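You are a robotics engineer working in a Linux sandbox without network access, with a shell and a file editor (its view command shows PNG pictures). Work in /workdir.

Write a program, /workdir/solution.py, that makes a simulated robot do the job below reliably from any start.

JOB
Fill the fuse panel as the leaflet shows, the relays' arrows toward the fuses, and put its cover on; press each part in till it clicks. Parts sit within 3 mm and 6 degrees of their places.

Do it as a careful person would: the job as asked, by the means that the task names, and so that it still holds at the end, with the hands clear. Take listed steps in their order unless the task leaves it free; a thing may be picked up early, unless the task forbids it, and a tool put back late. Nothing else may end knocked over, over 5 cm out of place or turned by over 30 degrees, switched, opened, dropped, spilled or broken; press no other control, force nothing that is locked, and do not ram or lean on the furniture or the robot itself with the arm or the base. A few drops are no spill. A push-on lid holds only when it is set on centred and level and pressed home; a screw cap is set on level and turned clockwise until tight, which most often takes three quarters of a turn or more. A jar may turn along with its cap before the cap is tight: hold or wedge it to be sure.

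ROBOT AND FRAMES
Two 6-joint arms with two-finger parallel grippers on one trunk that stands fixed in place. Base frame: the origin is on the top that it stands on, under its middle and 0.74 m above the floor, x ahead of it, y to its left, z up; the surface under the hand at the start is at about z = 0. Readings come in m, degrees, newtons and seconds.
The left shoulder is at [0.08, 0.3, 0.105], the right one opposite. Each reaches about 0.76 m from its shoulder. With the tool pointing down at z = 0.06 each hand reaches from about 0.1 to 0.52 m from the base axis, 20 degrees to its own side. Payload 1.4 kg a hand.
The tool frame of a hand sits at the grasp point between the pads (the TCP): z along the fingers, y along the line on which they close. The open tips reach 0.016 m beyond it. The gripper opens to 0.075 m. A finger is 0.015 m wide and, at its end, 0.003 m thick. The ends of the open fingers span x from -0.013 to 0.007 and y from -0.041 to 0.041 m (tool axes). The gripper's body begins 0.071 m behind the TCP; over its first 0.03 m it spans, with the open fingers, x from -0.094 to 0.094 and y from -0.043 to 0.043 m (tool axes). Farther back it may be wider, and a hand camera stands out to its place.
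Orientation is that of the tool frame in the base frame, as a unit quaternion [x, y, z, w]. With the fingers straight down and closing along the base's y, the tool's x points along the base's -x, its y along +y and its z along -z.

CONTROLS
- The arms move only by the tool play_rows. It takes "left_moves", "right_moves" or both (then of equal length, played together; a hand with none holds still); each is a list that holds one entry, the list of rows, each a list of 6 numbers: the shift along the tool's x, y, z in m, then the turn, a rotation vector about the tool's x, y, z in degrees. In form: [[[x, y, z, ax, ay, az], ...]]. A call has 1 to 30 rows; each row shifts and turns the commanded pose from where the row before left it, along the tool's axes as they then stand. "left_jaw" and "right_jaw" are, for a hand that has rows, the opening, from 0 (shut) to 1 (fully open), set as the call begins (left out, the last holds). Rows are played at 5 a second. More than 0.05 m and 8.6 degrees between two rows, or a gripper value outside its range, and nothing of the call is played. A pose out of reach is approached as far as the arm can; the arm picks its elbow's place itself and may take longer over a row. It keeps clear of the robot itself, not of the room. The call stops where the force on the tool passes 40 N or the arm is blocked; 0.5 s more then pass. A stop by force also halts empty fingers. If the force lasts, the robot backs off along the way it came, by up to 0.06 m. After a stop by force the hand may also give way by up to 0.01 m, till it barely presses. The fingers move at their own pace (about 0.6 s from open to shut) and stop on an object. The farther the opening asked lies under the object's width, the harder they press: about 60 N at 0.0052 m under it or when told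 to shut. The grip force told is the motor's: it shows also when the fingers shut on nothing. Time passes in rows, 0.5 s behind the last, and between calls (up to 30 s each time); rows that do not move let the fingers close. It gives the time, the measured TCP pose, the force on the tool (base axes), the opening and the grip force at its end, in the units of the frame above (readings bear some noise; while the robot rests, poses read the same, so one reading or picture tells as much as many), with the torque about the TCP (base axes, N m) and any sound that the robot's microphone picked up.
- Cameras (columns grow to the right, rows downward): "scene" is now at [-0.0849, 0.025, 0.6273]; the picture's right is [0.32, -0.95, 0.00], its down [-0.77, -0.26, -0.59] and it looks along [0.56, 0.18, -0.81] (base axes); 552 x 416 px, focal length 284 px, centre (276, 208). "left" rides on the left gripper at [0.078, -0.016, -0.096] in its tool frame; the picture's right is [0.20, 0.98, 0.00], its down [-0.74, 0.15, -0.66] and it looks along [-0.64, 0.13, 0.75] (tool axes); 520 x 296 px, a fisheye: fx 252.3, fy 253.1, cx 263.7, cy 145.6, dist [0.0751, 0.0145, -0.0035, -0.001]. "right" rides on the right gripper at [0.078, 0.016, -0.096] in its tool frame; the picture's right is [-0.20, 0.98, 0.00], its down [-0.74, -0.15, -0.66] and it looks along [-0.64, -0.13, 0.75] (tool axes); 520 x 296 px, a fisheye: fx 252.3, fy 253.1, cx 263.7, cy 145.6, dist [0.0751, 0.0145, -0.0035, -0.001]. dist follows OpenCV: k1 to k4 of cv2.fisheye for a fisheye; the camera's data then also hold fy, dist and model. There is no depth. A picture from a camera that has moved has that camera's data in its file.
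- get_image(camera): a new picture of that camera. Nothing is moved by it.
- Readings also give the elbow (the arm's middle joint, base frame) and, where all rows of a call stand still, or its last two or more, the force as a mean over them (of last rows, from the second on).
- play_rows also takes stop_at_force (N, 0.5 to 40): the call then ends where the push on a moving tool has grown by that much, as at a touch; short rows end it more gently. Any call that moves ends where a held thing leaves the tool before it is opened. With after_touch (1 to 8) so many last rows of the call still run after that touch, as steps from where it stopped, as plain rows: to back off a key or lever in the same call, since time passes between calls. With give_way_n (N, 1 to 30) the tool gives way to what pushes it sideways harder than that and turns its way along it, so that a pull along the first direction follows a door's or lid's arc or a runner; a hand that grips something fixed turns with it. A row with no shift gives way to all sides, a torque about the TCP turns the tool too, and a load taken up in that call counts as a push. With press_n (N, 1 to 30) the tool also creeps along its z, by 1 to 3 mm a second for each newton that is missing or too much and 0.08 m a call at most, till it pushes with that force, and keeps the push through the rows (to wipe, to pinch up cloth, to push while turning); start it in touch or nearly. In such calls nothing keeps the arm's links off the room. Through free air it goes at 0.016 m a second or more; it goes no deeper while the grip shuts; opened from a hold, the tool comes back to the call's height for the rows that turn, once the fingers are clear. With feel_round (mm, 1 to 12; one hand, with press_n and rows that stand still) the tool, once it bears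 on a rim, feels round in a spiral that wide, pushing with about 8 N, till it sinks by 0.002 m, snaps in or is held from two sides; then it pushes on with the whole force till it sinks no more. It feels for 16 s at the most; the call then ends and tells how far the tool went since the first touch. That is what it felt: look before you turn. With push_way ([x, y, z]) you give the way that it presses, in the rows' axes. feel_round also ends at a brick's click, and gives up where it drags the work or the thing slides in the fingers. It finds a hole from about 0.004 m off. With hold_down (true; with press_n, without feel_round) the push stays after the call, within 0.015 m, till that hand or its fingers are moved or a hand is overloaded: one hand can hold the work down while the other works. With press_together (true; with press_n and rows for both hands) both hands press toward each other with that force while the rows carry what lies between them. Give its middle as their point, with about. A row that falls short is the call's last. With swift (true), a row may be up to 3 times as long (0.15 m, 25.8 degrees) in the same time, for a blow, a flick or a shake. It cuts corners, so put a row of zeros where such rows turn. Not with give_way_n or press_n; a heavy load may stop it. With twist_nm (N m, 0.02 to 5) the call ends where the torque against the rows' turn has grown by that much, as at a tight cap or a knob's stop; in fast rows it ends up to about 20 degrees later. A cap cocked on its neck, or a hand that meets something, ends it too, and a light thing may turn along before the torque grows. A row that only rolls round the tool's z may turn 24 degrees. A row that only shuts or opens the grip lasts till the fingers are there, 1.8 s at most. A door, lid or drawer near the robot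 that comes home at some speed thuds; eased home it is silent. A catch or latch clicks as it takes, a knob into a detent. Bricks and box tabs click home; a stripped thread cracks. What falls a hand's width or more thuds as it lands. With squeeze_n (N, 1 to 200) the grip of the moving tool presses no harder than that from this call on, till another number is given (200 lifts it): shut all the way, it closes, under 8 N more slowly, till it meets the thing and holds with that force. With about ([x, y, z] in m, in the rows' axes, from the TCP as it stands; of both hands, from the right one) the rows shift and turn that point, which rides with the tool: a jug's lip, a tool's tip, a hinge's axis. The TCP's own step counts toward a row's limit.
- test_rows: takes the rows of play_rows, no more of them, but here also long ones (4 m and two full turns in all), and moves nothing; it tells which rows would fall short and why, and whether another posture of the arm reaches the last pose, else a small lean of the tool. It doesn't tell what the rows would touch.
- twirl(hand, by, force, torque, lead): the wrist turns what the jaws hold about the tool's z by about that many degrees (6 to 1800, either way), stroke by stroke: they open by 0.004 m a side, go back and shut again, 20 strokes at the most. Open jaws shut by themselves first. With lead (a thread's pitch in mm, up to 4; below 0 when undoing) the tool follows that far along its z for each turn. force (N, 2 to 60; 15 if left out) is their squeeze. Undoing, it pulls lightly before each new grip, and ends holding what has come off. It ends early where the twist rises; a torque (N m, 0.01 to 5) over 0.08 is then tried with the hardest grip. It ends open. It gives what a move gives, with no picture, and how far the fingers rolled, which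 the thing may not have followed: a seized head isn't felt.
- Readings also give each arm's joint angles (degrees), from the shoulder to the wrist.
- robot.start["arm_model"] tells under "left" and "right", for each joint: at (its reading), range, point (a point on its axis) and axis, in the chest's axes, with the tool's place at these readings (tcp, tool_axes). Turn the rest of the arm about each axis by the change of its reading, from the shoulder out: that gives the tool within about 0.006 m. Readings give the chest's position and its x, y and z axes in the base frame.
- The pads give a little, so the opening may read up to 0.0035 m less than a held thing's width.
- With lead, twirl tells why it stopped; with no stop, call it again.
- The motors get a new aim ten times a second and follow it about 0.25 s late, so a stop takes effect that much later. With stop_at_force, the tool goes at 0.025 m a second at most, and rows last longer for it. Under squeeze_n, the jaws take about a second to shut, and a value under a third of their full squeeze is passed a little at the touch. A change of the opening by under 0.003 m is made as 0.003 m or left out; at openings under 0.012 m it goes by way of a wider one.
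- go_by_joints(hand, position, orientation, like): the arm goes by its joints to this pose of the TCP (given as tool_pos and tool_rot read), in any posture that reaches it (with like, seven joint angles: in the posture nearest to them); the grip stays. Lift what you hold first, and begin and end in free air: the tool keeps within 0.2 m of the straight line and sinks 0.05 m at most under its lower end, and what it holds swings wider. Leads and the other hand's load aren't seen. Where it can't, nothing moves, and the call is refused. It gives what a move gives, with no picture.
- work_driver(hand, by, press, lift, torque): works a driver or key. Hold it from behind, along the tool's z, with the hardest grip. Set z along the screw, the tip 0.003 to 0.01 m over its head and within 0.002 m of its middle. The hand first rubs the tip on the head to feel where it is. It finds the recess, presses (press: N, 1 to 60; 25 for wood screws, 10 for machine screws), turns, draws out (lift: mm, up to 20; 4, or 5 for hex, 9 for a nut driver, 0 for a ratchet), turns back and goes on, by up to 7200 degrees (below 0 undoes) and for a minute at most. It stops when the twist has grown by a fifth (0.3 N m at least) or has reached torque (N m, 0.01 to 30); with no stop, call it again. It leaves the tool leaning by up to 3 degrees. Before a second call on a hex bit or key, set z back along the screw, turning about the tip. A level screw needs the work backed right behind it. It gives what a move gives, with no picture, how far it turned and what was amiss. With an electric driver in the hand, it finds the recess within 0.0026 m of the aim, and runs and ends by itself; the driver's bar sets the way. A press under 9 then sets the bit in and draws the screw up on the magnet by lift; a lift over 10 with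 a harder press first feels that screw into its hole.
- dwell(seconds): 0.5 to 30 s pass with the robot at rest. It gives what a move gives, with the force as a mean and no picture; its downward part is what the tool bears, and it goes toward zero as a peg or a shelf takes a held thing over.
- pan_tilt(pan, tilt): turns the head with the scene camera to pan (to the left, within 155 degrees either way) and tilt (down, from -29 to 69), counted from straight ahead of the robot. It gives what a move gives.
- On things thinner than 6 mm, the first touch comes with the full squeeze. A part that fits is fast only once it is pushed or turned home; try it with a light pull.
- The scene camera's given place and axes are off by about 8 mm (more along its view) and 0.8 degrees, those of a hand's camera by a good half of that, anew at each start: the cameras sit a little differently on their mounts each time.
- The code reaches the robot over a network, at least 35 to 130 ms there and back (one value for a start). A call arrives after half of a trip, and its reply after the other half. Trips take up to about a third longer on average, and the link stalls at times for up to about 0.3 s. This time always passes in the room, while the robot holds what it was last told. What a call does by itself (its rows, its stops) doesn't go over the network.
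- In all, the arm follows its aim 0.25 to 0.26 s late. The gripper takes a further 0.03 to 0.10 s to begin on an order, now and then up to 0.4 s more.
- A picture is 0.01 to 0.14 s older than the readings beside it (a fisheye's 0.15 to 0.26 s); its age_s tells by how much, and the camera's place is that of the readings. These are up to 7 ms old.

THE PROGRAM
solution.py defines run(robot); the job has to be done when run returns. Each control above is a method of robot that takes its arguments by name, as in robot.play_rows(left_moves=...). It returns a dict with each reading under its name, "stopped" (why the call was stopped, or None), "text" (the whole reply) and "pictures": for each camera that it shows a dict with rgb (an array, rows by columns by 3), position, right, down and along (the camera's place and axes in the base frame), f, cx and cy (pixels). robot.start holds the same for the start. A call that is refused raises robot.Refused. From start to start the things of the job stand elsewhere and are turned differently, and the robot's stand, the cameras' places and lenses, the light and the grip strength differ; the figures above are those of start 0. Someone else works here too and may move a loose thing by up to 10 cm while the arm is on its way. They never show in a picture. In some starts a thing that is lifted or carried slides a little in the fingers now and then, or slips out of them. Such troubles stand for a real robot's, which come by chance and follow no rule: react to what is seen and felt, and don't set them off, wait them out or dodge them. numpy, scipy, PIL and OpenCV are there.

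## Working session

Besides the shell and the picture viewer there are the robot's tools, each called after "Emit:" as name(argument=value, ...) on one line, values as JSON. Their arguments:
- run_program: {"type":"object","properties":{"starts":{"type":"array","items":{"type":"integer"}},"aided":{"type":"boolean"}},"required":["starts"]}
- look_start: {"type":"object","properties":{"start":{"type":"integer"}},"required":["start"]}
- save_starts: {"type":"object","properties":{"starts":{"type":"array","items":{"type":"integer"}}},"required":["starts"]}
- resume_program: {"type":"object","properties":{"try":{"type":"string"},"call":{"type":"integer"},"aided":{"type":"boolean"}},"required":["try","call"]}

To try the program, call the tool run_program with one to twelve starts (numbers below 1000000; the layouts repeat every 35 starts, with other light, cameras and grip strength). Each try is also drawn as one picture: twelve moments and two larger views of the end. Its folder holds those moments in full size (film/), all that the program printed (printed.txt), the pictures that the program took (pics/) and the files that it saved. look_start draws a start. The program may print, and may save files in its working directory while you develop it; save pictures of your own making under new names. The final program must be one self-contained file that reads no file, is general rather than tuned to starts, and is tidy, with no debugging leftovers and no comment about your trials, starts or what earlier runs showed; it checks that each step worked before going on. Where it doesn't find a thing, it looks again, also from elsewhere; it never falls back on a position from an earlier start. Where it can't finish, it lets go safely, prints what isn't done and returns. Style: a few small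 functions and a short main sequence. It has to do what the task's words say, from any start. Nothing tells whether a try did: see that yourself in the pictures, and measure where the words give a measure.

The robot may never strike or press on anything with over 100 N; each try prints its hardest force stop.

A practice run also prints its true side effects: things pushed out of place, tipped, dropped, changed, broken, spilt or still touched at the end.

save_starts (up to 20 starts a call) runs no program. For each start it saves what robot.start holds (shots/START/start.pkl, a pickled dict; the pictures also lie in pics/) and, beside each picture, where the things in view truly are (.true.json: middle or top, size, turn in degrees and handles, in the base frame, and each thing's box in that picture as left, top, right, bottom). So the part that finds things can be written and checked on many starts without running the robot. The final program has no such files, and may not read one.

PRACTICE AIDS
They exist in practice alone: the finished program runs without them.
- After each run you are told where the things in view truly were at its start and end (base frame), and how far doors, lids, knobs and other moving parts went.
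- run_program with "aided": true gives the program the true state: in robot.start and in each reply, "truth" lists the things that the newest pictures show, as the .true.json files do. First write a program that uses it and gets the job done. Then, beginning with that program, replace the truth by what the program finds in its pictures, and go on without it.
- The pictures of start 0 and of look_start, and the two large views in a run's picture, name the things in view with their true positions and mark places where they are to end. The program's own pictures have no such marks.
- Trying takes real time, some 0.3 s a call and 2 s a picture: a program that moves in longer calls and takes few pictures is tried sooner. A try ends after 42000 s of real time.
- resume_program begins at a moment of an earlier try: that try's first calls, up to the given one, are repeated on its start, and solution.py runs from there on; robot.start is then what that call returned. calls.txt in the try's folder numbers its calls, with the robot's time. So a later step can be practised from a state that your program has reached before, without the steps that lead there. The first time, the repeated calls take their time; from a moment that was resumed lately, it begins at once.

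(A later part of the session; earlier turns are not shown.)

```bash
cd /workdir; cat src/50_room.py
```

```text
# ---------------------------------------------------------------- keeping clear

# Sections of a finger in millimetres: z, then its span along x and its thickness.
FINGER = np.array([[-71, -90, 8, 20], [-55, -60, 10, 26], [-40, -45, 10, 22], [-20, -32, 8, 13],
                   [-10, -25, 7.5, 8.5], [0, -18, 7, 6], [16, -6, 6, 3]])
FINGER_LEVELS = (16, 12, 8, 4, 0, -5, -10, -20, -30, -40, -50, -60, -71)
HAND_BOXES = [Box.spanning((-94, 8), (-43, 43), (-87, -71)), Box.spanning((0, 96), (-30, 30), (-118, -84))]
POLE = [Box.spanning((-75, 10), (-40, 40), (0, 700)), Box.spanning((-85, 25), (-55, 55), (0, 40))]
# The panel's body, its screw ears, its plug and the cable to the plug.
PANEL_BOXES = [Box.spanning((-86, 86), (-111, 111), (-40, 3)), Box.spanning((-12, 12), (-130, 130), (-40, -34)),
               Box.spanning((115, 141), (71, 112), (-40, -14)), Box.spanning((86, 128), (42, 71), (-40, -14))]
BASE_BOXES = [Box.spanning((-50, 50), (-50, 50), (0, 160)), Box.spanning((-45, 45), (-105, 105), (0, 8))]


def finger_section(z):
    return [np.interp(z, FINGER[:, 0], FINGER[:, i]) for i in (1, 2, 3)]


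def hand_points(opening):
    """Points on the fingers, the gripper's body and the camera, in the tool frame."""
    points = []
    for z in FINGER_LEVELS:
        low, high, thick = finger_section(z)
        xs = np.linspace(low, high, int((high - low) / (6 if z > -12 else 16)) + 2)
        inner = opening / MM / 2
        points.append(grid(xs, (-inner - thick, -inner, inner, inner + thick), [z]) * MM)
    shell = grid((-1, -0.5, 0, 0.5, 1), (-1, 0, 1), (-1, 1))
    return np.concatenate(points + [place(box.frame, shell * box.half) for box in HAND_BOXES])


def hand_boxes(opening):
    boxes = list(HAND_BOXES)
    for near, far in zip(FINGER_LEVELS, FINGER_LEVELS[1:]):
        low, high, thick = finger_section((near + far) / 2)
        boxes += [Box.spanning((low, high), side * (opening / MM / 2 + np.array([0, thick])), (far, near)) for side in (-1, 1)]
    return boxes


# Balls that cover the links: the joint that carries them, their place and their radius.
ARM_BALLS = ([(0, (0, 0, 35), 48), (0, (10, 0, 100), 55)] + [(1, (0, 0, z), 45) for z in (60, 110, 160, 210, 264)]
             + [(2, (x, 0, 60), 38) for x in (20, 70, 120, 170, 210)] + [(3, (0, 0, 0), 45), (4, (0, 0, 0), 45)]
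             + [(5, (0, 0, -35), 36), (5, (0, 0, -65), 36)])
BALL_RADII = np.array([radius for _, _, radius in ARM_BALLS]) * MM


def arm_balls(frames):
    return np.concatenate([place(frames[joint], [np.array(spot) * MM]) for joint, spot, _ in ARM_BALLS], -2)


def gap_to(boxes, points, radii=0):
    """The least distance from each set of points to the boxes, counted up to 5 cm."""
    gaps = np.full(points.shape[:-2], 0.05)
    middle = points.mean(-2)
    extent = (norm(points - middle[..., None, :]) + radii).max(-1)
    for box in boxes:
        near = box.distance(middle) - extent < gaps
        gaps[near] = np.minimum(gaps[near], (box.distance(points[near]) - radii).min(-1))
    return gaps


def ball_gap(points, radii, balls, ball_radii):
    return ((norm(points[..., :, None, :] - balls[..., None, :, :]) - ball_radii).min(-1) - radii).min(-1)


class Room:
    """What is known of the table, and how to move over it without touching anything."""

    def __init__(self, robot):
        self.robot = robot
        self.arms = [Arm(robot, 'left'), Arm(robot, 'right')]
        self.panel = self.table = self.lost = None
        self.furniture = []
        self.loose, self.seated, self.setbacks = [], {}, []
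        self.random = np.random.default_rng(0)

    def other(self, arm):
        return self.arms[arm is self.arms[0]]

    def things(self):
        return self.loose + list(self.seated.values())

    def setbacks_at(self, spot):
        return sum(norm((spot - other)[:2]) < 22 * MM for other in self.setbacks)

    def fixed(self):
        panel = [] if self.panel is None else [box.at(self.panel) for box in PANEL_BOXES]
        return POLE + panel + self.furniture + [box.at(pose(arm.base)) for arm in self.arms for box in BASE_BOXES]

    def boxes(self, skip=None):
        return self.fixed() + [box for thing in self.things() if thing is not skip for box in thing.boxes]

    def gap(self, arm, q, opening=None, skip=None, alone=False, loaded=True):
        """How near the arm comes to anything in each of these postures."""
        frames = arm.chain(q)
        shape = hand_points(arm.opening if opening is None else opening)
        if arm.load and loaded:
            shape = np.concatenate([shape] + [box.corners() for box in arm.load.boxes])
        hand, balls, boxes = place(frames[-1], shape), arm_balls(frames), self.boxes(skip)
        gaps = [gap_to(boxes, hand), (hand[..., 2] + 4 * MM * (shape[:, 2] > 0)).min(-1), gap_to(boxes, balls[:, 3:], BALL_RADII[3:]),
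                (balls[:, 3:, 2] - BALL_RADII[3:]).min(-1), ball_gap(hand[:, ::5], 0.01, balls[:, :7], BALL_RADII[:7])]
        if not alone:
            other = self.other(arm)
            theirs = arm_balls(other.chain(other.q))
            gaps += [ball_gap(balls, BALL_RADII, theirs, BALL_RADII), ball_gap(hand[:, ::5], 0, theirs, BALL_RADII),
                     gap_to([box.at(other.tool) for box in hand_boxes(other.opening) + (other.load.boxes if other.load else [])], hand)]
        return np.min(gaps, 0)

    def routes(self, arm, goal, wanted):
        """Lists of postures that lead to the goal with room to spare, the shortest first."""
        start = arm.q
        ends = np.array([start, goal])
        end_gaps, end_spots = self.gap(arm, ends), arm.tool_at(ends)[:, :3, 3]

        def free(a, b):
            path = glide(a, b, 2.5 * DEG)
            away = norm(arm.tool_at(path)[:, None, :3, 3] - end_spots)
            return (self.gap(arm, path) >= np.minimum(wanted, (end_gaps - 2 * MM + 0.2 * away).min(-1))).all()

        if free(start, goal):
            yield [start, goal]
        for spread in (8, 20, 45):
            shares = self.random.uniform(-0.1, 1.1, (150, 1)).clip(0, 1)
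            vias = start + shares * (goal - start) + (self.random.normal(0, 1, (150, 6)) - [0, 1, 0.5, 0, 0, 0]) * spread * DEG
            again, room = arm.solve(arm.tool_at(vias))
            vias = vias[(room > 0) & (norm(again - vias) < 1e-3)]
            vias = sorted(vias[self.gap(arm, vias) > wanted], key=lambda q: norm(q - start) + norm(q - goal))[:25]
            firsts = []
            for via in vias:
                if free(start, via):
                    if free(via, goal):
                        yield [start, via, goal]
                        break
                    firsts.append(via)
            lasts = [via for via in vias if free(via, goal)]
            yield from itertools.islice(([start, a, b, goal] for a in firsts[:5] for b in lasts[:5] if free(a, b)), 1)

    def reach(self, arm, goal, opening=None, wanted=25 * MM, onward=np.zeros((0, 6))):
        """Move to a posture if there is a free way to it and from it onward; tell whether there was."""
        if not arm.anchored:
            arm.anchor()
        for stops in itertools.islice(self.routes(arm, goal, wanted), 3):
            path = np.concatenate([glide(a, b) for a, b in zip(stops, stops[1:])])
            if arm.allowed(np.r_[path, onward]):
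                with contextlib.suppress(OutOfReach):
                    arm.follow(path, opening)
                    arm.anchored = np.abs(arm.aim - arm.read).max() < 2.5 * DEG
                return arm.anchored
        return False

    def travel(self, arm, goal, opening=None):
        if not any(self.reach(arm, goal, opening, wanted * MM) for wanted in (25, 15, 8)):
            raise Trouble(f'no free way for the {arm.name} arm')

    def park(self, arm):
        aside = np.array([75 * arm.side, -8, -5, -25, 0, 0]) * DEG
        if np.abs(arm.q - aside).max() > 8 * DEG:
            self.travel(arm, aside)

    def viewpoints(self, arm, target, distances, count=3000):
        """Random postures in which the hand's camera has the target in clear view beside the fingertips."""
        toward = unit(self.random.normal(0, 0.55, (count, 3)) * [1, 1, 0] - Z)
        across = unit(np.cross(toward, self.random.normal(0, 1, (count, 3))))
        rays = pose(target - toward * self.random.uniform(*distances, (count, 1)),
                    np.stack([across, np.cross(toward, across), toward], -1))
        tools = rays @ spin(X, self.random.uniform(-20, -12, count) * DEG) @ inv(arm.eye)
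        q, room = arm.solve(tools)
        return q[room > 4 * DEG]

    def sharpness(self, arm, q, spots, opening):
        """For each posture and spot, the pixels per millimetre of table that the hand's camera gives; 0 if it is hidden."""
        lens = View(arm.lens, arm.eye)
        rays = lens.rays(grid(range(0, lens.rgb.shape[0], 4), range(0, lens.rgb.shape[1], 4))[:, ::-1])
        free = np.all([np.isinf(entry(box, arm.eye[:3, 3], rays)) for box in hand_boxes(opening)], 0)
        free = cv2.erode(free.reshape(lens.rgb.shape[0] // 4, -1).astype(np.float32), np.ones((7, 7)), borderValue=0)
        eyes = arm.tool_at(q) @ arm.eye
        rays = spots - eyes[:, None, :3, 3]
        seen = sample(free, lens.project(rays @ eyes[:, :3, :3]) / 4) > 0.5
        for box in self.fixed():
            seen &= entry(box, eyes[:, None, :3, 3], rays) > 1
        return seen * -unit(rays)[..., 2] * lens.focal[0] * MM / norm(rays)

    def look(self, arm):
        """A picture of the hand's camera, with boxes around the parts of the robot that may show in it."""
        view = arm.look()
        view.screens = list(POLE)
        for one in self.arms:
            view.screens += [box.at(one.tool) for box in hand_boxes(one.opening)] + [box.at(pose(one.base)) for box in BASE_BOXES]
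            view.screens += [Box(pose(ball), np.full(3, 0.8 * radius)) for ball, radius in zip(arm_balls(one.chain(one.q)), BALL_RADII)]
        return view

    def observe(self, arm, skip=None):
        """The evidence of a new picture, with all that is known to stand in the way."""
        return Evidence(self.look(arm), self.boxes(skip))


def sweep(room, arm, spots):
    """Views of a hand's camera that together show as many of these spots as it can see."""
    room.park(room.other(arm))
    choices = room.viewpoints(arm, spots[room.random.integers(len(spots), size=6000)], (0.2, 0.32), 6000)[:700]
    choices = choices[room.gap(arm, choices, 0) > 0.035]
    worth, best, views = ramp(room.sharpness(arm, choices, spots, 0), 0.45, 0.95), np.zeros(len(spots)), []
    while len(choices):
        gains = np.maximum(worth - best, 0).sum(1)
        if gains.max() < 0.012 * len(spots):
            break
        pick = np.argmax(gains / (1 + 0.1 * norm(choices - arm.q)))
        if room.reach(arm, choices[pick], 0, 0.03):
            views.append(room.look(arm))
            best = np.maximum(best, worth[pick])
        worth[pick] = 0
    return views


def learn_arm(room, arm, count=9):
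    """Look at the panel's labels from varied postures to learn the flaws of an arm."""
    room.park(room.other(arm))
    middle = place(room.panel, [LABELS.mean(0)])[0]
    choices = room.viewpoints(arm, middle, (0.16, 0.27))[:400]
    gaps, tried = room.gap(arm, choices, 0), []
    eyes = arm.tool_at(choices) @ arm.eye
    quality = -norm(eyes[:, :3, 3] - middle) / 0.1 - 3 * unit(middle - eyes[:, :3, 3])[:, 2]
    while len(arm.sightings) < count and len(tried) < 2 * count:
        unsure = len(arm.sightings) < 3
        novelty = np.min([norm(choices - q) for q in tried], 0) if tried else 0
        goal = choices[np.argmax(np.where(gaps > (0.045 if unsure else 0.03), quality + 2 * novelty, -9))]
        tried.append(goal)
        if room.reach(arm, goal, 0, 0.04 if unsure else 0.025):
            sight(room, arm, unsure)
    if len(arm.sightings) < 5:
        raise Trouble(f'the {arm.name} camera cannot make out the panel')


def sight(room, arm, rough=False):
    """Take a picture of the panel and learn from it. Gives the view, placed by the labels, or None."""
    view = arm.look()
    if not sight_panel(view, room.panel, rough):
        return None
    arm.sightings.append((arm.read, arm.way, inv(view.frame) @ room.panel))
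    room.panel, before = calibrate(room.arms, room.panel), room.panel
    view.frame = room.panel @ inv(before) @ view.frame
    return view
```

```bash
cd /workdir; cat src/60_survey.py
```

```text
# ---------------------------------------------------------------- finding things

CELL = 2.5 * MM
CELLS = grid(np.arange(-48, 312) * CELL, np.arange(-310, 311) * CELL, [0]).reshape(360, 621, 3)


def overlay(evidence, points, names):
    """Maps of the table: for each name the mean over the views that show a point, and last their weight."""
    sums = np.zeros((len(names) + 1,) + points.shape[:-1], np.float32)
    for one in evidence:
        rough = one.view.shows(one.view.pixels(points[::8, ::8]), -20) & (norm(points[::8, ::8] - one.eye) < 0.45)
        if rough.any():
            area = tuple(slice(max(8 * index.min() - 8, 0), 8 * index.max() + 8) for index in np.nonzero(rough))
            pixels, seen = one.in_sight(points[area])
            weight = seen * (0.04 * (one.eye[2] - points[area][..., 2]).clip(0) / norm(one.eye - points[area]) ** 3) ** 2
            sums[(slice(None),) + area] += [weight * one.read(name, pixels) for name in names] + [weight]
    return [*(sums[:-1] / (sums[-1] + 1e-5)), sums[-1]]


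def match_outline(chart, half, region, yaws):
    """Where in a region of a map a rectangle stands out most from its surroundings; gives its frame and how clearly."""
    offsets, cells = grid(*[np.arange(-48, 49) * 2 * CELL] * 2, [0]), CELLS[::2, ::2]
    allowed, best = region.distance(cells) < 0.05, (np.eye(4), -1)
    for yaw in yaws:
        away = Box(spin(Z, yaw), np.append(half[:2], 1)).distance(offsets).reshape(97, 97)
        inside, ring = (away < 0) & (away > -0.04), (away > 0) & (away < 0.02)
        scores = allowed * cv2.filter2D(np.float32(chart[::2, ::2]), -1, inside / inside.sum() - ring / ring.sum())
        if scores.max() > best[1]:
            best = (pose(cells.reshape(-1, 3)[scores.argmax()], turn(Z, yaw)), scores.max())
    return best


def nearest_views(evidence, point, count):
    """The views that show a point best."""
    around = point + grid(*[(-0.02, 0, 0.02)] * 2, [0])[None]
    worth = [one.in_sight(around)[1].mean() ** 3 * (one.eye - point)[2] / norm(one.eye - point) ** 3 for one in evidence]
    return [evidence[i] for i in np.argsort(worth)[::-1][:count] if worth[i] > 0]


def footprint(box):
    """Which cells of the map lie under a box."""
    mask = np.zeros(CELLS.shape[:2], np.uint8)
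    corners = (box.corners() - CELLS[0, 0])[:, 1::-1] / CELL
    return cv2.fillConvexPoly(mask, cv2.convexHull(np.int32(corners * 16)), 1, shift=4) > 0


def plain_chart(evidence, level, known):
    """A map of what is neither bare table nor coloured nor one of the known boxes."""
    plain, weight = overlay(evidence, CELLS + level * Z, ['plain'])
    return np.where(weight > 1e-3, plain, 0.5) * ~np.any([footprint(Box(box.frame, box.half + 8 * MM)) for box in known], 0)


def find_block(evidence, chart, kind, region, yaws):
    """A tray or the cover, lying on the table somewhere in a region."""
    frame, clear = match_outline(chart, SHAPES[kind].half, region, yaws)
    thing = Thing(kind, frame @ pose(SHAPES[kind].length * Z) @ HEAD_UP)
    for spread in (8, 3):
        thing.frame = refine(nearest_views(evidence, thing.middle, 6), thing, thing.frame, (spread, spread, 0, 0, 0, spread / 2))[0]
    return thing if clear > 0.3 else None


def find_furniture(room, evidence):
    """Boxes around the leaflet and the trays."""
    chart = plain_chart(evidence, 0, room.fixed()) * (place(inv(room.panel), CELLS)[..., 0] > 0.15)
    foot, clear = match_outline(chart, np.array([0.04, 0.19]), Box.spanning((200, 300), (-50, 300), (-40, -40)).at(room.panel), np.arange(-20, 21, 2) * DEG)
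    foot = foot @ pose(-0.04 * X)
    boxes = [Box.spanning((0, 300), (-205, 205), (0, 60)).at(foot), Box.spanning((0, 80), (-205, 205), (0, 290)).at(foot @ spin(Y, 27 * DEG))]
    chart = plain_chart(evidence, 10 * MM, room.fixed())
    for kind, x, y in (('fuse tray', -10, 290), ('relay tray', -80, -305)):
        tray = find_block(evidence, chart, kind, Box.spanning((x, x), (y, y), (-40, -40)).at(room.panel), np.arange(-12, 13, 4) * DEG)
        boxes += tray.boxes if tray else []
    return boxes


def find_cover(room, evidence):
    region = Box.spanning((-100, 300), (-500, -100), (-40, -40)).at(room.panel)
    return find_block(evidence, plain_chart(evidence, 15 * MM, room.fixed()), 'cover', region, np.arange(-90, 90, 4) * DEG)


def find_table(room, evidence):
    """Which cells of the map lie on the table and within reach."""
    bare, weight = overlay(evidence, CELLS, ['bare'])
    bare = cv2.morphologyEx(np.uint8((bare > 0.7) & (weight > 1e-3)), cv2.MORPH_OPEN, np.ones((15, 15)))
    near = Box.spanning((-250, 200), (-450, 450), (0, 1)).at(room.panel)
    _, patches = cv2.connectedComponents(bare | footprint(near))
    ours = patches == patches[footprint(near)][0]
    hull = cv2.fillConvexPoly(np.zeros_like(bare), cv2.convexHull(cv2.findNonZero(np.uint8(ours))), 1) > 0
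    return hull & np.any([norm(CELLS - arm.base) < 0.64 for arm in room.arms], 0)


def fit_part(evidence, kind, spot, level):
    """The part at rest on a level that best explains one view around a spot."""
    thing, shape = Thing(kind, None), SHAPES[kind]
    # On a side, on the next side, on its head, and upright.
    rests = [(spin(Y, 90 * DEG), shape.half[0]), (spin(X, 90 * DEG), shape.half[1]), (np.eye(4), shape.half[2]),
             (HEAD_UP, shape.half[2] if level else shape.length - shape.half[2])]
    trials, fits = grid(*[np.arange(-7, 8, 3.5) * MM] * 2, np.arange(24) * 15 * DEG), []
    for rest, height in rests:
        middle = (level + height) * Z + evidence.view.on_level(evidence.view.pixels(spot), level + height) * [1, 1, 0]
        frames = pose(middle + trials * [1, 1, 0], turn(Z, trials[:, 2])) @ rest @ inv(shape.boxes[0].frame)
        scores = agreement([evidence], thing, frames).reshape(-1, 24)
        fits += [(scores[:, yaw].max(), frames[24 * scores[:, yaw].argmax() + yaw]) for yaw in range(24)
                 if scores[:, yaw].max() >= scores[:, [yaw - 1, (yaw + 1) % 24]].max()]
    fits = [refine([evidence], thing, frame, (2.5, 2.5, 0, 0, 0, 6), rounds=6, count=60) for _, frame in sorted(fits, key=lambda f: -f[0])[:8]]
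    thing.frame, thing.score = max(fits, key=lambda f: f[1])
    thing.likeness = likeness([evidence], thing)
    if shape is RELAY:
        thing.kind = relay_kind(evidence, thing)
    return thing


def fit_leaning(evidence, thing):
    """Let a part take any attitude, if that explains several views much better than a rest does."""
    random, body = np.random.default_rng(0), inv(thing.shape.boxes[0].frame)
    middle = thing.middle
    trials = pose(middle + random.normal(0, 4 * MM, (6000, 3)), Rotation.random(6000, random_state=0).as_matrix()) @ body
    scores = np.concatenate([agreement(evidence, thing, frames) for frames in np.split(trials, 6)])
    fits = [refine(evidence, thing, frame, (3, 3, 3, 12, 12, 12), rounds=8) for frame in [thing.frame, *trials[np.argsort(-scores)[:9]]]]
    frame, score = refine(evidence, thing, max(fits, key=lambda f: f[1])[0], (2, 2, 2, 5, 5, 5))
    resting, least = refine(evidence, thing, thing.frame, (2, 2, 1, 0, 0, 4))
    thing.frame = frame if score > least + 0.15 * abs(least) else resting


def relay_kind(evidence, thing):
    """Grey or white, by how light a relay's upper face is against the table around it."""
    spots, outward = thing.shape.faces
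    upper = place(thing.frame, spots)[np.argsort(-outward @ thing.frame[2, :3])[:4]]
    angles = np.arange(24) * 15 * DEG
    pixels, seen = evidence.in_sight((thing.middle * [1, 1, 0] + 0.045 * turn(Z, angles) @ X)[None])
    bare = seen * evidence.read('bare', pixels) > 0.5
    table = np.median(evidence.read('light', pixels)[bare]) if bare.sum() > 3 else 0.45
    return 'white' if np.median(evidence.read('light', evidence.view.pixels(upper[None]))) > 1.12 * table else 'grey'


def family(kind):
    return 'grey' if kind == 'white' else kind


def find_parts(room, evidence, area=True):
    """Add to the room the missing parts that the views show in an area of the map."""
    levels = np.zeros(CELLS.shape[:2])
    for box in room.fixed():
        levels = np.maximum(levels, footprint(box) * (box.frame[2, 3] + box.half[2]))
    offsets = norm(grid(*[np.arange(-12, 13) * CELL] * 2)).reshape(25, 25)
    disc, ring = (np.float32(mask / mask.sum()) for mask in (offsets < 9 * MM, (offsets > 24 * MM) & (offsets < 30 * MM)))
    *charts, weight = overlay(evidence, CELLS + (levels + 8 * MM)[..., None] * Z, list(TONES))
    charts = dict(zip(TONES, charts), grey=overlay(evidence, CELLS + (levels + 22 * MM)[..., None] * Z, ['pale'])[0])
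    free = room.table & area & (cv2.dilate(levels, np.ones((9, 9))) < 0.05) & (weight > 1e-3)
    for kind, chart in charts.items():
        count = sum(family(socket.kind) == kind for socket in SOCKETS) - sum(family(thing.kind) == kind for thing in room.things())
        scores, fits = free * cv2.filter2D(np.float32(chart), -1, disc - ring), []
        for box in [thing.boxes[0] for thing in room.things()] + [PANEL_BOXES[2].at(room.panel)] * (kind == 'grey'):
            scores *= ~footprint(Box(box.frame, box.half + 5 * MM))
        while scores.max() > 0.2 and sum(thing.likeness > 0.95 for thing in fits) < count > (len(fits) - 3) / 2:
            cell = np.unravel_index(scores.argmax(), scores.shape)
            blob = (norm(CELLS - CELLS[cell]) < 17 * MM) * chart
            spot = (blob[..., None] * CELLS).sum((0, 1)) / blob.sum() + (levels[cell] + (22 if kind == 'grey' else 8) * MM) * Z
            tries = []
            for view in nearest_views(evidence, spot, 3):
                if not any(thing.likeness > 0.95 for thing in tries):
                    tries.append(fit_part(view, kind, spot, levels[cell]))
            if tries:
                fits.append(max(tries, key=lambda thing: thing.score))
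                fits[-1].score *= scores[cell] / (1 + room.setbacks_at(spot))
                scores *= ~footprint(Box(fits[-1].boxes[0].frame, fits[-1].shape.half + 6 * MM))
            scores *= norm(CELLS - CELLS[cell]) > 14 * MM
        room.loose += [thing for thing in sorted(fits, key=lambda thing: -thing.score) if thing.likeness > 0.62][:count]


def inspect(room, thing):
    """Look closely at a part and its neighbours. Gives the part as it is seen now, or None if it is not there."""
    spot, thorough = thing.middle, room.setbacks_at(thing.middle) > 0
    arm = min(room.arms, key=lambda one: norm(one.base - spot))
    room.park(room.other(arm))
    choices = room.viewpoints(arm, spot, (0.14, 0.2), 5000)[:500]
    choices = choices[room.gap(arm, choices, 0) > 0.025]
    sharp = room.sharpness(arm, choices, spot + grid(*[(-0.018, 0, 0.018)] * 2, [0.008]), 0)
    worth = 4 * (sharp > 0).mean(1) + sharp.max(1) - 0.1 * norm(choices - arm.q)
    bearings, evidence = unit((arm.tool_at(choices) @ arm.eye)[:, :3, 3] - spot), []
    for _ in range(8):
        pick = worth.argmax()
        reached = room.reach(arm, choices[pick], 0, 0.02)
        worth -= 2 * ramp(bearings @ bearings[pick], 0.8 if reached else 0.97, 1)
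        if not reached:
            continue
        view = room.look(arm)
        if thorough:
            sight_panel(view, room.panel, False)
        evidence.append(Evidence(view, room.fixed() + [box for other in room.things() if norm(other.middle - spot) > 0.06 for box in other.boxes]))
        shown = [other for other in room.loose if other.kind != 'cover' and (other is thing or norm(other.middle - spot) < 0.06 and nearest_views(evidence, other.middle, 1))]
        room.loose = [other for other in room.loose if other not in shown]
        find_parts(room, evidence, norm(CELLS - spot) < 0.07)
        room.loose += [other for other in shown if norm(other.middle - spot) > 0.02 and other is not thing
                       and not any(norm(new.middle - other.middle) < 0.02 for new in room.loose)]
        near = [other for other in room.loose if family(other.kind) == family(thing.kind) and norm((other.middle - spot)[:2]) < 0.025]
        thing = min(near, key=lambda other: norm(other.middle - spot), default=thing)
        if len(evidence) == 3 or near and not thorough and thing.likeness > (0.8 if thing.shape is RELAY else 1):
            break
    if thing not in room.loose:
        return None
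    if len(evidence) > 1:
        fit_leaning(evidence, thing)
    return thing


def search(room, kind, spot=None):
    """Sweep the table for a missing part, first around the spot where it may have got to."""
    spots = CELLS[::10, ::10][room.table[::10, ::10]] + 0.01 * Z
    spots = spots[gap_to(room.fixed(), spots[:, None]) > 0]
    areas = [norm((spots - spot)[:, :2]) < 0.15] if spot is not None else []
    for area in areas + [spots[:, 1] > -0.01, spots[:, 1] < 0.01]:
        arm = min(room.arms, key=lambda one: norm(one.base - spots[area].mean(0)))
        views = sweep(room, arm, spots[area])
        find_parts(room, [Evidence(view, room.boxes()) for view in views])
        if any(family(thing.kind) == family(kind) for thing in room.loose):
            return
```

```bash
cd /workdir; cat src/70_holds.py src/80_job.py
```

```text
# ---------------------------------------------------------------- how to hold a part

# Tool axes, in a part's frame, for fingers that close along its x, y or z.
ACROSS = np.array([spin(Z, 90 * DEG), np.eye(4), spin(X, 90 * DEG)])
POCKET_DEPTH = 6 * MM
APPROACH = 40 * MM


@dataclass(eq=False)
class Hold:
    """The tool's pose in a thing's frame, with the thing's width between the pads and the opening to come with."""
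    frame: np.ndarray
    width: float
    opening: float
    cost: float = 0


def behind(tool, distance):
    return tool @ pose(np.multiply.outer(distance, -Z))


def closing_axis(hold_frame):
    return np.abs(hold_frame[:3, 1]).argmax()


def seats(room, socket):
    """The frames that a part may have when it is home in its socket."""
    shape = SHAPES[socket.kind]
    frame = room.panel @ pose(socket.mouth + (2 * shape.half[2] - POCKET_DEPTH) * Z) @ HEAD_UP
    return [frame] if shape is RELAY else [frame @ spin(Z, side * 90 * DEG) for side in (-1, 1)]


def way_in(room, arm, socket, hold):
    """The seat that the arm reaches best with this hold, and how much room its joints have on the way down."""
    options = []
    for seat in seats(room, socket):
        q, spare = arm.solve(pose(np.outer([0, 20 * MM, 42 * MM], Z)) @ seat @ hold.frame)
        clear = spare.min() > 0 and room.gap(arm, q, hold.width + 7 * MM, alone=True, loaded=False).min() > -1 * MM
        options.append((seat, spare.min() if clear else -1))
    return max(options, key=lambda option: option[1])


def head_holds(room, arm, socket):
    """The holds from the head with which the arm can set a part into a socket."""
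    half, holds = SHAPES[socket.kind].half, []
    for axis, flip, lean in itertools.product((0, 1), (0, np.pi), (0, -10, 10, -20, 20, -30, 30)):
        frame = pose((9 - abs(lean) / 15) * MM * Z) @ ACROSS[axis] @ spin(Y, lean * DEG) @ spin(Z, flip) @ pose(-TIP * Z)
        hold = Hold(frame, 2 * half[axis], 2 * half[axis] + 16 * MM)
        spare = way_in(room, arm, socket, hold)[1]
        if spare > 4 * DEG:
            hold.cost = (lean / 22) ** 2 + ramp(spare, 14 * DEG, 4 * DEG)
            holds.append(hold)
    return sorted(holds, key=lambda hold: hold.cost)


def passes(shape, giver, holds):
    """The first of these holds that a second hand can take while a first one, at this pose in the part's frame, has it."""
    axis = closing_axis(giver)
    if axis == 2:
        return None
    boxes = [box.at(giver) for extra in (0, 16 * MM) for box in hand_boxes(2 * shape.half[axis] + extra)]
    for hold in holds:
        if closing_axis(hold.frame) != axis:
            points = np.concatenate([hand_points(hold.width), hand_points(hold.opening)])
            if gap_to(boxes, place(behind(hold.frame, np.array([0, 0.015, 0.03])), points)).min() > 2.5 * MM:
                return hold
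    return None


def side_holds(thing, rich):
    """Holds that come at a resting part from above; the rich choice also has askew and off-centre ones."""
    shape, holds = thing.shape, []
    options = grid(np.arange(24) * 15, (0, 180), (0, -12, 12)[:1 + 2 * rich], (0, -6, 6)[:1 + 2 * rich], (0.67, 0.35, 0, -0.4), (16, 7))
    lean, flip, roll, slide, share, slack = (options * [DEG, DEG, DEG, MM, 1, MM]).T
    for axis in range(3):
        width, aim = (shape.length, shape.length / 2) if axis == 2 else (2 * shape.half[axis], 1.2 * shape.half[2])
        axes = ACROSS[axis] @ spin(Y, lean) @ spin(Z, flip)
        extent = (shape.half / (np.abs(axes[:, :3, 2]) + 1e-9)).min(-1)
        frames = pose(aim * Z) @ axes @ pose(np.outer(slide, X) + np.outer(share * extent, Z)) @ spin(X, roll) @ pose(-TIP * Z)
        tools = thing.frame @ frames
        tips = place(tools, grid((-6 * MM, 6 * MM), (-width / 2 - 8 * MM, width / 2 + 8 * MM), [TIP]))
        tilt, overlap = np.arccos(np.clip(-tools[:, 2, 2], -1, 1)), extent * (1 + share)
        costs = ((tilt / (30 * DEG)) ** 2 + np.abs(roll) / (8 * DEG) + np.abs(slide) / (6 * MM) + 0.8 * (slack < 10 * MM)
                 + 4 * ramp(overlap, 8 * MM, 2 * MM) ** 2 + np.abs(overlap - 17 * MM) / 0.05 + (axis == 2))
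        holds += [Hold(frames[i], width, width + slack[i], costs[i]) for i in np.flatnonzero((tilt < 50 * DEG) & (tips[..., 2].min(-1) > 0.9 * MM))]
    return holds


def rate_holds(room, thing, holds):
    """The arms and holds with which a thing can be reached, with costs that grow where it is tight, the best first."""
    rated = []
    for arm, opening in itertools.product(room.arms, {hold.opening for hold in holds}):
        some = [hold for hold in holds if hold.opening == opening]
        tools = thing.frame @ np.array([hold.frame for hold in some])
        q, spare = arm.solve(behind(tools[:, None], np.array([0, 0.4, 1]) * APPROACH))
        spare = spare.min(1)
        for stage in range(3):
            alive = spare > 2 * DEG
            gaps = np.full(len(some), 1.) if stage == 0 else gaps
            gaps[alive] = np.minimum(gaps[alive], room.gap(arm, q[alive, stage], opening, thing, alone=True))
            spare[gaps < -1 * MM] = 0
        costs = 8 * ramp(gaps, 6 * MM, -1 * MM) ** 2 + 2 * ramp(spare, 12 * DEG, 2 * DEG) ** 2
        rated += [(some[i].cost + costs[i], arm, some[i]) for i in np.flatnonzero(spare > 2 * DEG)]
    return sorted(rated, key=lambda option: option[0])


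def plan_pick(room, thing, takers):
    """Arms and holds for picking a part, the best first. One that allows a handover is worth some trouble."""
    rolls = [spin(Z, k * 90 * DEG) for k in range(4 if thing.shape is RELAY else 1)]
    for rich in (False, True):
        rated, plans = rate_holds(room, thing, side_holds(thing, rich)), []
        for cost, arm, hold in rated[:150]:
            if plans and cost > min(plan[0] for plan in plans) + 0.7:
                break
            onward = [passes(thing.shape, roll @ hold.frame, takers[room.other(arm)]) for roll in rolls]
            plans.append((cost + (min(max(one.cost for one in onward), 3) if all(onward) else 3.5), arm, hold))
        if rated and rated[0][0] < 2.5:
            break
    noise = room.random.uniform(0, min(room.setbacks_at(thing.middle), 2), len(plans))
    return [plans[i][1:] for i in np.argsort([plan[0] for plan in plans] + noise)]


def plan_meeting(room, giver, hold):
    """Postures of the giver in which the other arm can take the part with this hold, the best first."""
    taker, count = room.other(giver), 30000
    parts = pose(room.random.uniform((0.1, -0.13, 0.07), (0.32, 0.13, 0.19), (count, 3)), Rotation.random(count, room.random).as_matrix())
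    spare = np.full(count, 25 * DEG)
    for arm, frame, distance in [(giver, inv(giver.load.frame), 0), (taker, hold.frame, 0), (giver, inv(giver.load.frame), 0.05), (taker, hold.frame, 0.05)]:
        spare = np.minimum(spare, arm.solve(parts @ behind(frame, distance))[1])
        parts, spare = parts[spare > 8 * DEG], spare[spare > 8 * DEG]
    spots = parts[:, :3, 3]
    worth = 2 * spare - 3 * spots[:, 2] + 6 * np.minimum(PANEL_BOXES[0].at(room.panel).distance(spots * [1, 1, 0]).clip(0), 0.06)
    parts = parts[np.argsort(-worth)[:150]]
    mine, theirs = giver.solve(parts @ inv(giver.load.frame))[0], taker.solve(parts @ hold.frame)[0]
    gaps = np.min([room.gap(giver, mine, 0.04, alone=True), room.gap(taker, theirs, 0.04, alone=True),
                   room.gap(taker, taker.solve(parts @ behind(hold.frame, 0.05))[0], 0.04, alone=True),
                   ball_gap(arm_balls(giver.chain(mine)), BALL_RADII, arm_balls(taker.chain(theirs)), BALL_RADII)], 0)
    return mine[gaps > 0.025]


def plan_lay(room, arm, giver):
    """Tool poses that lay the held part on free table where the giver can pick it from above, the best first."""
    load, count = arm.load, 4000
    sides = load.frame[:3, :2 if load.shape is RELAY else 1].T
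    side = max([*sides, *-sides], key=lambda axis: axis[2] - 0.3 * abs(axis[1]))
    down = turn(unit(np.cross(Z, side) + 1e-9 * Y), min(np.arccos(np.clip(side[2], -1, 1)), 38 * DEG)) @ Z
    attitude = pose(axes=Rotation.align_vectors([-Z], [down])[0].as_matrix())
    lowest = place(attitude, np.concatenate([hand_points(arm.opening + 12 * MM)] + [box.corners() for box in load.boxes]))[:, 2].min()
    spots = room.random.uniform((0.08, -0.4, 1.5 * MM - lowest), (0.45, 0.4, 1.5 * MM - lowest), (count, 3))
    tools = pose(spots, turn(Z, room.random.uniform(-np.pi, np.pi, count))) @ attitude
    parts = tools @ load.frame
    middles = place(parts, [load.shape.half * Z]) * [1, 1, 0] + 5 * MM * Z
    facing = heading(parts[:, :3, 2] - 0.3 * tools[:, :3, 2])
    picks = pose(middles[:, 0] + 0.03 * Z, turn(Z, facing)) @ HEAD_UP
    q, spare = arm.solve(behind(tools[:, None], np.array([0, APPROACH])))
    spare = np.minimum(spare.min(1), giver.solve(picks)[1])
    space = np.min([box.distance(middles[:, 0]) for box in room.boxes()], 0)
    worth = np.minimum(spare, 20 * DEG) / (20 * DEG) + np.minimum(space, 0.065) / 0.02 - 2 * np.abs(spots[:, 1] - 0.1 * giver.side)
    best = np.argsort(-np.where((spare > 4 * DEG) & (space > 0.03), worth, -9))[:60]
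    gaps = np.minimum(*(room.gap(arm, q[best, stage], arm.opening + 12 * MM, alone=True) for stage in (0, 1)))
    return tools[best[(gaps > 4 * MM) & (spare[best] > 4 * DEG) & (space[best] > 0.03)]]


# ---------------------------------------------------------------- handling parts

def arrive(room, arm, tool, opening=None, hover=None):
    """Go to a pose from which the tool can move straight on to the given one; tell whether there was a way."""
    hover = behind(tool, APPROACH) if hover is None else hover
    with contextlib.suppress(OutOfReach):
        onward = arm.line(tool, start=hover)
        return any(room.reach(arm, arm.solve(hover)[0], opening, wanted * MM, onward) for wanted in (25, 10))
    return False


def squared(load):
    """The frame of a held thing once the pads have centred it and turned it square to them."""
    axis = closing_axis(inv(load.frame))
    middle = (load.shape.length / 2 if axis == 2 else 0.012) * Z
    normal = load.frame[:3, axis]
    axes = Rotation.align_vectors([np.sign(normal[1]) * Y], [normal])[0].as_matrix() @ load.frame[:3, :3]
    return pose(place(load.frame, [middle])[0] * [1, 0, 1], axes) @ pose(-middle)


def clasp(arm, thing, hold):
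    """Shut the fingers on a thing, and check by their opening that they have it."""
    arm.grip(0)
    if not -5 * MM < arm.opening - hold.width < 3 * MM and (closing_axis(hold.frame) < 2 or arm.opening < 15 * MM):
        arm.grip(hold.opening)
        raise Trouble(f'the {arm.name} hand missed the {thing.kind} part')
    arm.load = Thing(thing.kind, inv(arm.tool) @ thing.frame)
    arm.load.frame = squared(arm.load)


def release(arm, slack):
    arm.load = None
    arm.grip(arm.opening + slack)


def check_load(arm):
    if arm.opening < 2 * arm.load.shape.half.min() - 5 * MM:
        raise Trouble(f'the {arm.load.kind} part slipped from the {arm.name} hand')


def pick(room, thing, plans):
    """Take a thing from where it rests by the first plan that an arm finds a way for; gives that arm."""
    for arm, hold in plans[:6]:
        room.park(room.other(arm))
        if arrive(room, arm, thing.frame @ hold.frame, hold.opening):
            break
    else:
        raise Trouble(f'no hand can get at the {thing.kind} part')
    evidence = [room.observe(arm, thing)]
    thing.frame = refine(evidence, thing, thing.frame, (4, 4, 0, 0, 0, 5))[0]
    log('pre', thing.kind, arm.name, closing_axis(hold.frame), 'tilt', int(np.arccos(-(thing.frame @ hold.frame)[2, 2].clip(-1, 1)) / DEG), 'open', hold.opening * 1000, 'q', round(likeness(evidence, thing), 2)); shot('pre', evidence[0], thing)  #DEV
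    if likeness(evidence, thing) < 0.6:
        raise Trouble(f'the {thing.kind} part is not where it was')
    tool = thing.frame @ hold.frame
    arm.settle(behind(tool, 2 * thing.shape.half[0] + 4 * MM))
    arm.move(tool, 4 * MM)
    log('down', (inv(tool) @ arm.tool)[:3, 3] * 1000)  #DEV
    if norm(arm.tool[:3, 3] - tool[:3, 3]) > 5 * MM:
        raise Trouble(f'the {arm.name} hand met something on its way to the {thing.kind} part')
    clasp(arm, thing, hold)
    room.loose.remove(thing)
    arm.back_off(APPROACH * unit(Z - tool[:3, 2]))
    check_load(arm)
    return arm


def lay_down(room, arm, giver):
    """Lay the held part flat on free table."""
    room.park(room.other(arm))
    tool = next((tool for tool in plan_lay(room, arm, giver)[:6] if arrive(room, arm, tool)), None)
    if tool is None:
        raise Trouble('there is no free place to lay a part down')
    arm.move(tool, 5 * MM)
    check_load(arm)
    room.loose.append(Thing(arm.load.kind, arm.tool @ arm.load.frame))
    log('laid', room.loose[-1].middle * 1000)  #DEV
    release(arm, 14 * MM)
    arm.back_off(-APPROACH * tool[:3, 2])


def sight_part(room, arm, thing, spread):
    """Correct the pose of a part before a hand's camera. The spread is given along and about the hand's axes."""
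    evidence = [Evidence(room.look(arm))]
    thing.frame = refine(evidence, thing, thing.frame, spread, arm.tool[:3, :3])[0]
    if thing.shape is RELAY:
        frames = thing.frame @ spin(Z, np.arange(4) * 90 * DEG)
        thing.frame = frames[evidence[0].read('red', evidence[0].view.pixels(place(frames, ARROW))).sum(1).argmax()]
    thing.likeness = likeness(evidence, thing)
    shot('part', evidence[0], thing)  #DEV


def hand_over(room, giver, holds):
    """Let the other hand take the held part by its head. Gives the arm that has it afterwards."""
    taker = room.other(giver)
    for _ in range(4):
        hold = passes(giver.load.shape, inv(giver.load.frame), holds)
        if hold is None:
            return giver
        room.park(taker)
        if not any(room.reach(giver, q) for q in plan_meeting(room, giver, hold)[:4]):
            return giver
        check_load(giver)
        thing = Thing(giver.load.kind, giver.tool @ giver.load.frame)
        if not arrive(room, taker, thing.frame @ hold.frame, hold.opening):
            continue
        before = thing.frame  #DEV
        sight_part(room, taker, thing, (3, 3, 3, 6, 6, 4))
        log('offered', untwist(inv(before) @ thing.frame) / np.repeat([MM, DEG], 3), round(thing.likeness, 2), 'lean', int(np.arccos(hold.frame[2, 2].clip(-1, 1)) / DEG), thing.middle * 1000)  #DEV
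        giver.load.frame = inv(giver.tool) @ thing.frame
        at_hand = [one for one in holds if norm(untwist(inv(taker.tool) @ thing.frame @ one.frame)[3:]) < 40 * DEG]
        hold = passes(thing.shape, inv(squared(giver.load)), at_hand)
        if hold:
            break
    else:
        return giver
    taker.settle(behind(thing.frame @ hold.frame, 15 * MM))
    sight_part(room, taker, thing, (1.5, 1.5, 1.5, 2, 2, 2))
    taker.move(thing.frame @ hold.frame, 4 * MM)
    clasp(taker, thing, hold)
    release(giver, 16 * MM)
    giver.back_off(-0.05 * giver.tool[:3, 2])
    room.park(giver)
    return taker


def sight_load(room, arm):
    """Measure anew how a part sits in the hand."""
    thing = Thing(arm.load.kind, arm.tool @ arm.load.frame)
    sight_part(room, arm, thing, (2, 0.7, 1.5, 1, 4, 1))
    log('load', untwist(inv(arm.load.frame) @ inv(arm.tool) @ thing.frame) / np.repeat([MM, DEG], 3), round(thing.likeness, 2))  #DEV
    arm.load.frame = inv(arm.tool) @ thing.frame


def seen_offset(room, arm):
    """The correction that takes poses at the panel to where this arm, as it stands, has to reckon them."""
    view = room.look(arm)
    reckoned = view.frame
    return reckoned @ inv(view.frame) if sight_panel(view, room.panel, False) else np.eye(4)


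def insert(room, arm, socket):
    """Set the held part into its socket and press it till it clicks; tell whether it is home."""
    sight_load(room, arm)
    hold = Hold(inv(arm.load.frame), arm.opening, arm.opening)
    seat, spare = way_in(room, arm, socket, hold)
    if spare < 0 or not arrive(room, arm, seat @ hold.frame, hover=pose(42 * MM * Z) @ seat @ hold.frame):
        return False
    depth = arm.load.shape.length - 2 * arm.load.shape.half[2] + POCKET_DEPTH
    for aside in (0, 0, 3, -3):
        check_load(arm)
        sight_load(room, arm)
        goal = seat @ inv(arm.load.frame) @ pose(aside * MM * X)
        arm.move(pose((depth + 3 * MM) * Z) @ goal)
        offset = seen_offset(room, arm)
        arm.settle(pose((depth + 2 * MM) * Z) @ offset @ goal)
        arm.move(pose((depth - 4 * MM) * Z) @ offset @ goal, 3 * MM)
        off = lambda tool: untwist(inv(offset @ seat) @ tool @ arm.load.frame) / np.repeat([MM, DEG], 3); log('offset', (offset @ seat - seat)[:3, 3] * 1000, 'at', off(arm.tool))  #DEV
        clicked = arm.press(25, feel_round=6)
        short = (arm.pressed - offset @ goal)[2, 3]
        log('pressed', clicked, off(arm.pressed), arm.robot.t)  #DEV
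        if not clicked and short < 9 * MM:
            clicked = arm.press(30)
            log('again', clicked, off(arm.pressed), arm.robot.t)  #DEV
        if clicked:
            room.seated[socket] = Thing(socket.kind, seat)
            release(arm, 9 * MM)
            arm.back_off(0.035 * Z)
            return True
        arm.move(pose(42 * MM * Z) @ goal, 6 * MM)
    return False


def recover(room):
    """After a mishap: draw the hands back, lay down what they still hold, and forget what they have lost."""
    for arm in room.arms:
        if arm.load:
            arm.grip(0)
            if arm.opening < 4 * MM:
                room.lost, arm.load = arm.tool[:3, 3], None
        if room.gap(arm, arm.q[None])[0] < 15 * MM:
            arm.back_off(-APPROACH * arm.tool[:3, 2])
    for arm in room.arms:
        if arm.load:
            lay_down(room, arm, arm)


def fill(room, socket):
    """One try at bringing a part to a socket. It may end with the part laid down where it is easier to take."""
    parts = [thing for thing in room.loose if family(thing.kind) == family(socket.kind)]
    if not parts:
        return search(room, socket.kind, room.lost)
    thing = min(parts, key=lambda one: (one.kind != socket.kind, room.setbacks_at(one.middle), abs(one.middle[1])))
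    room.lost = thing.middle
    thing = inspect(room, thing)
    log('inspected', thing and (thing.kind, thing.middle * 1000, thing.frame[2, :3], round(float(thing.likeness), 2)), room.robot.t)  #DEV
    if thing is None:
        raise Trouble(f'the {socket.kind} part is gone')
    takers = {arm: head_holds(room, arm, socket) for arm in room.arms}
    arm = giver = pick(room, thing, plan_pick(room, thing, takers))
    arm = hand_over(room, giver, takers[room.other(giver)])
    if arm is giver or not insert(room, arm, socket):
        lay_down(room, arm, room.other(min(room.arms, key=lambda one: np.median([hold.cost for hold in takers[one]] or [9]) - 0.1 * len(takers[one]))))
```

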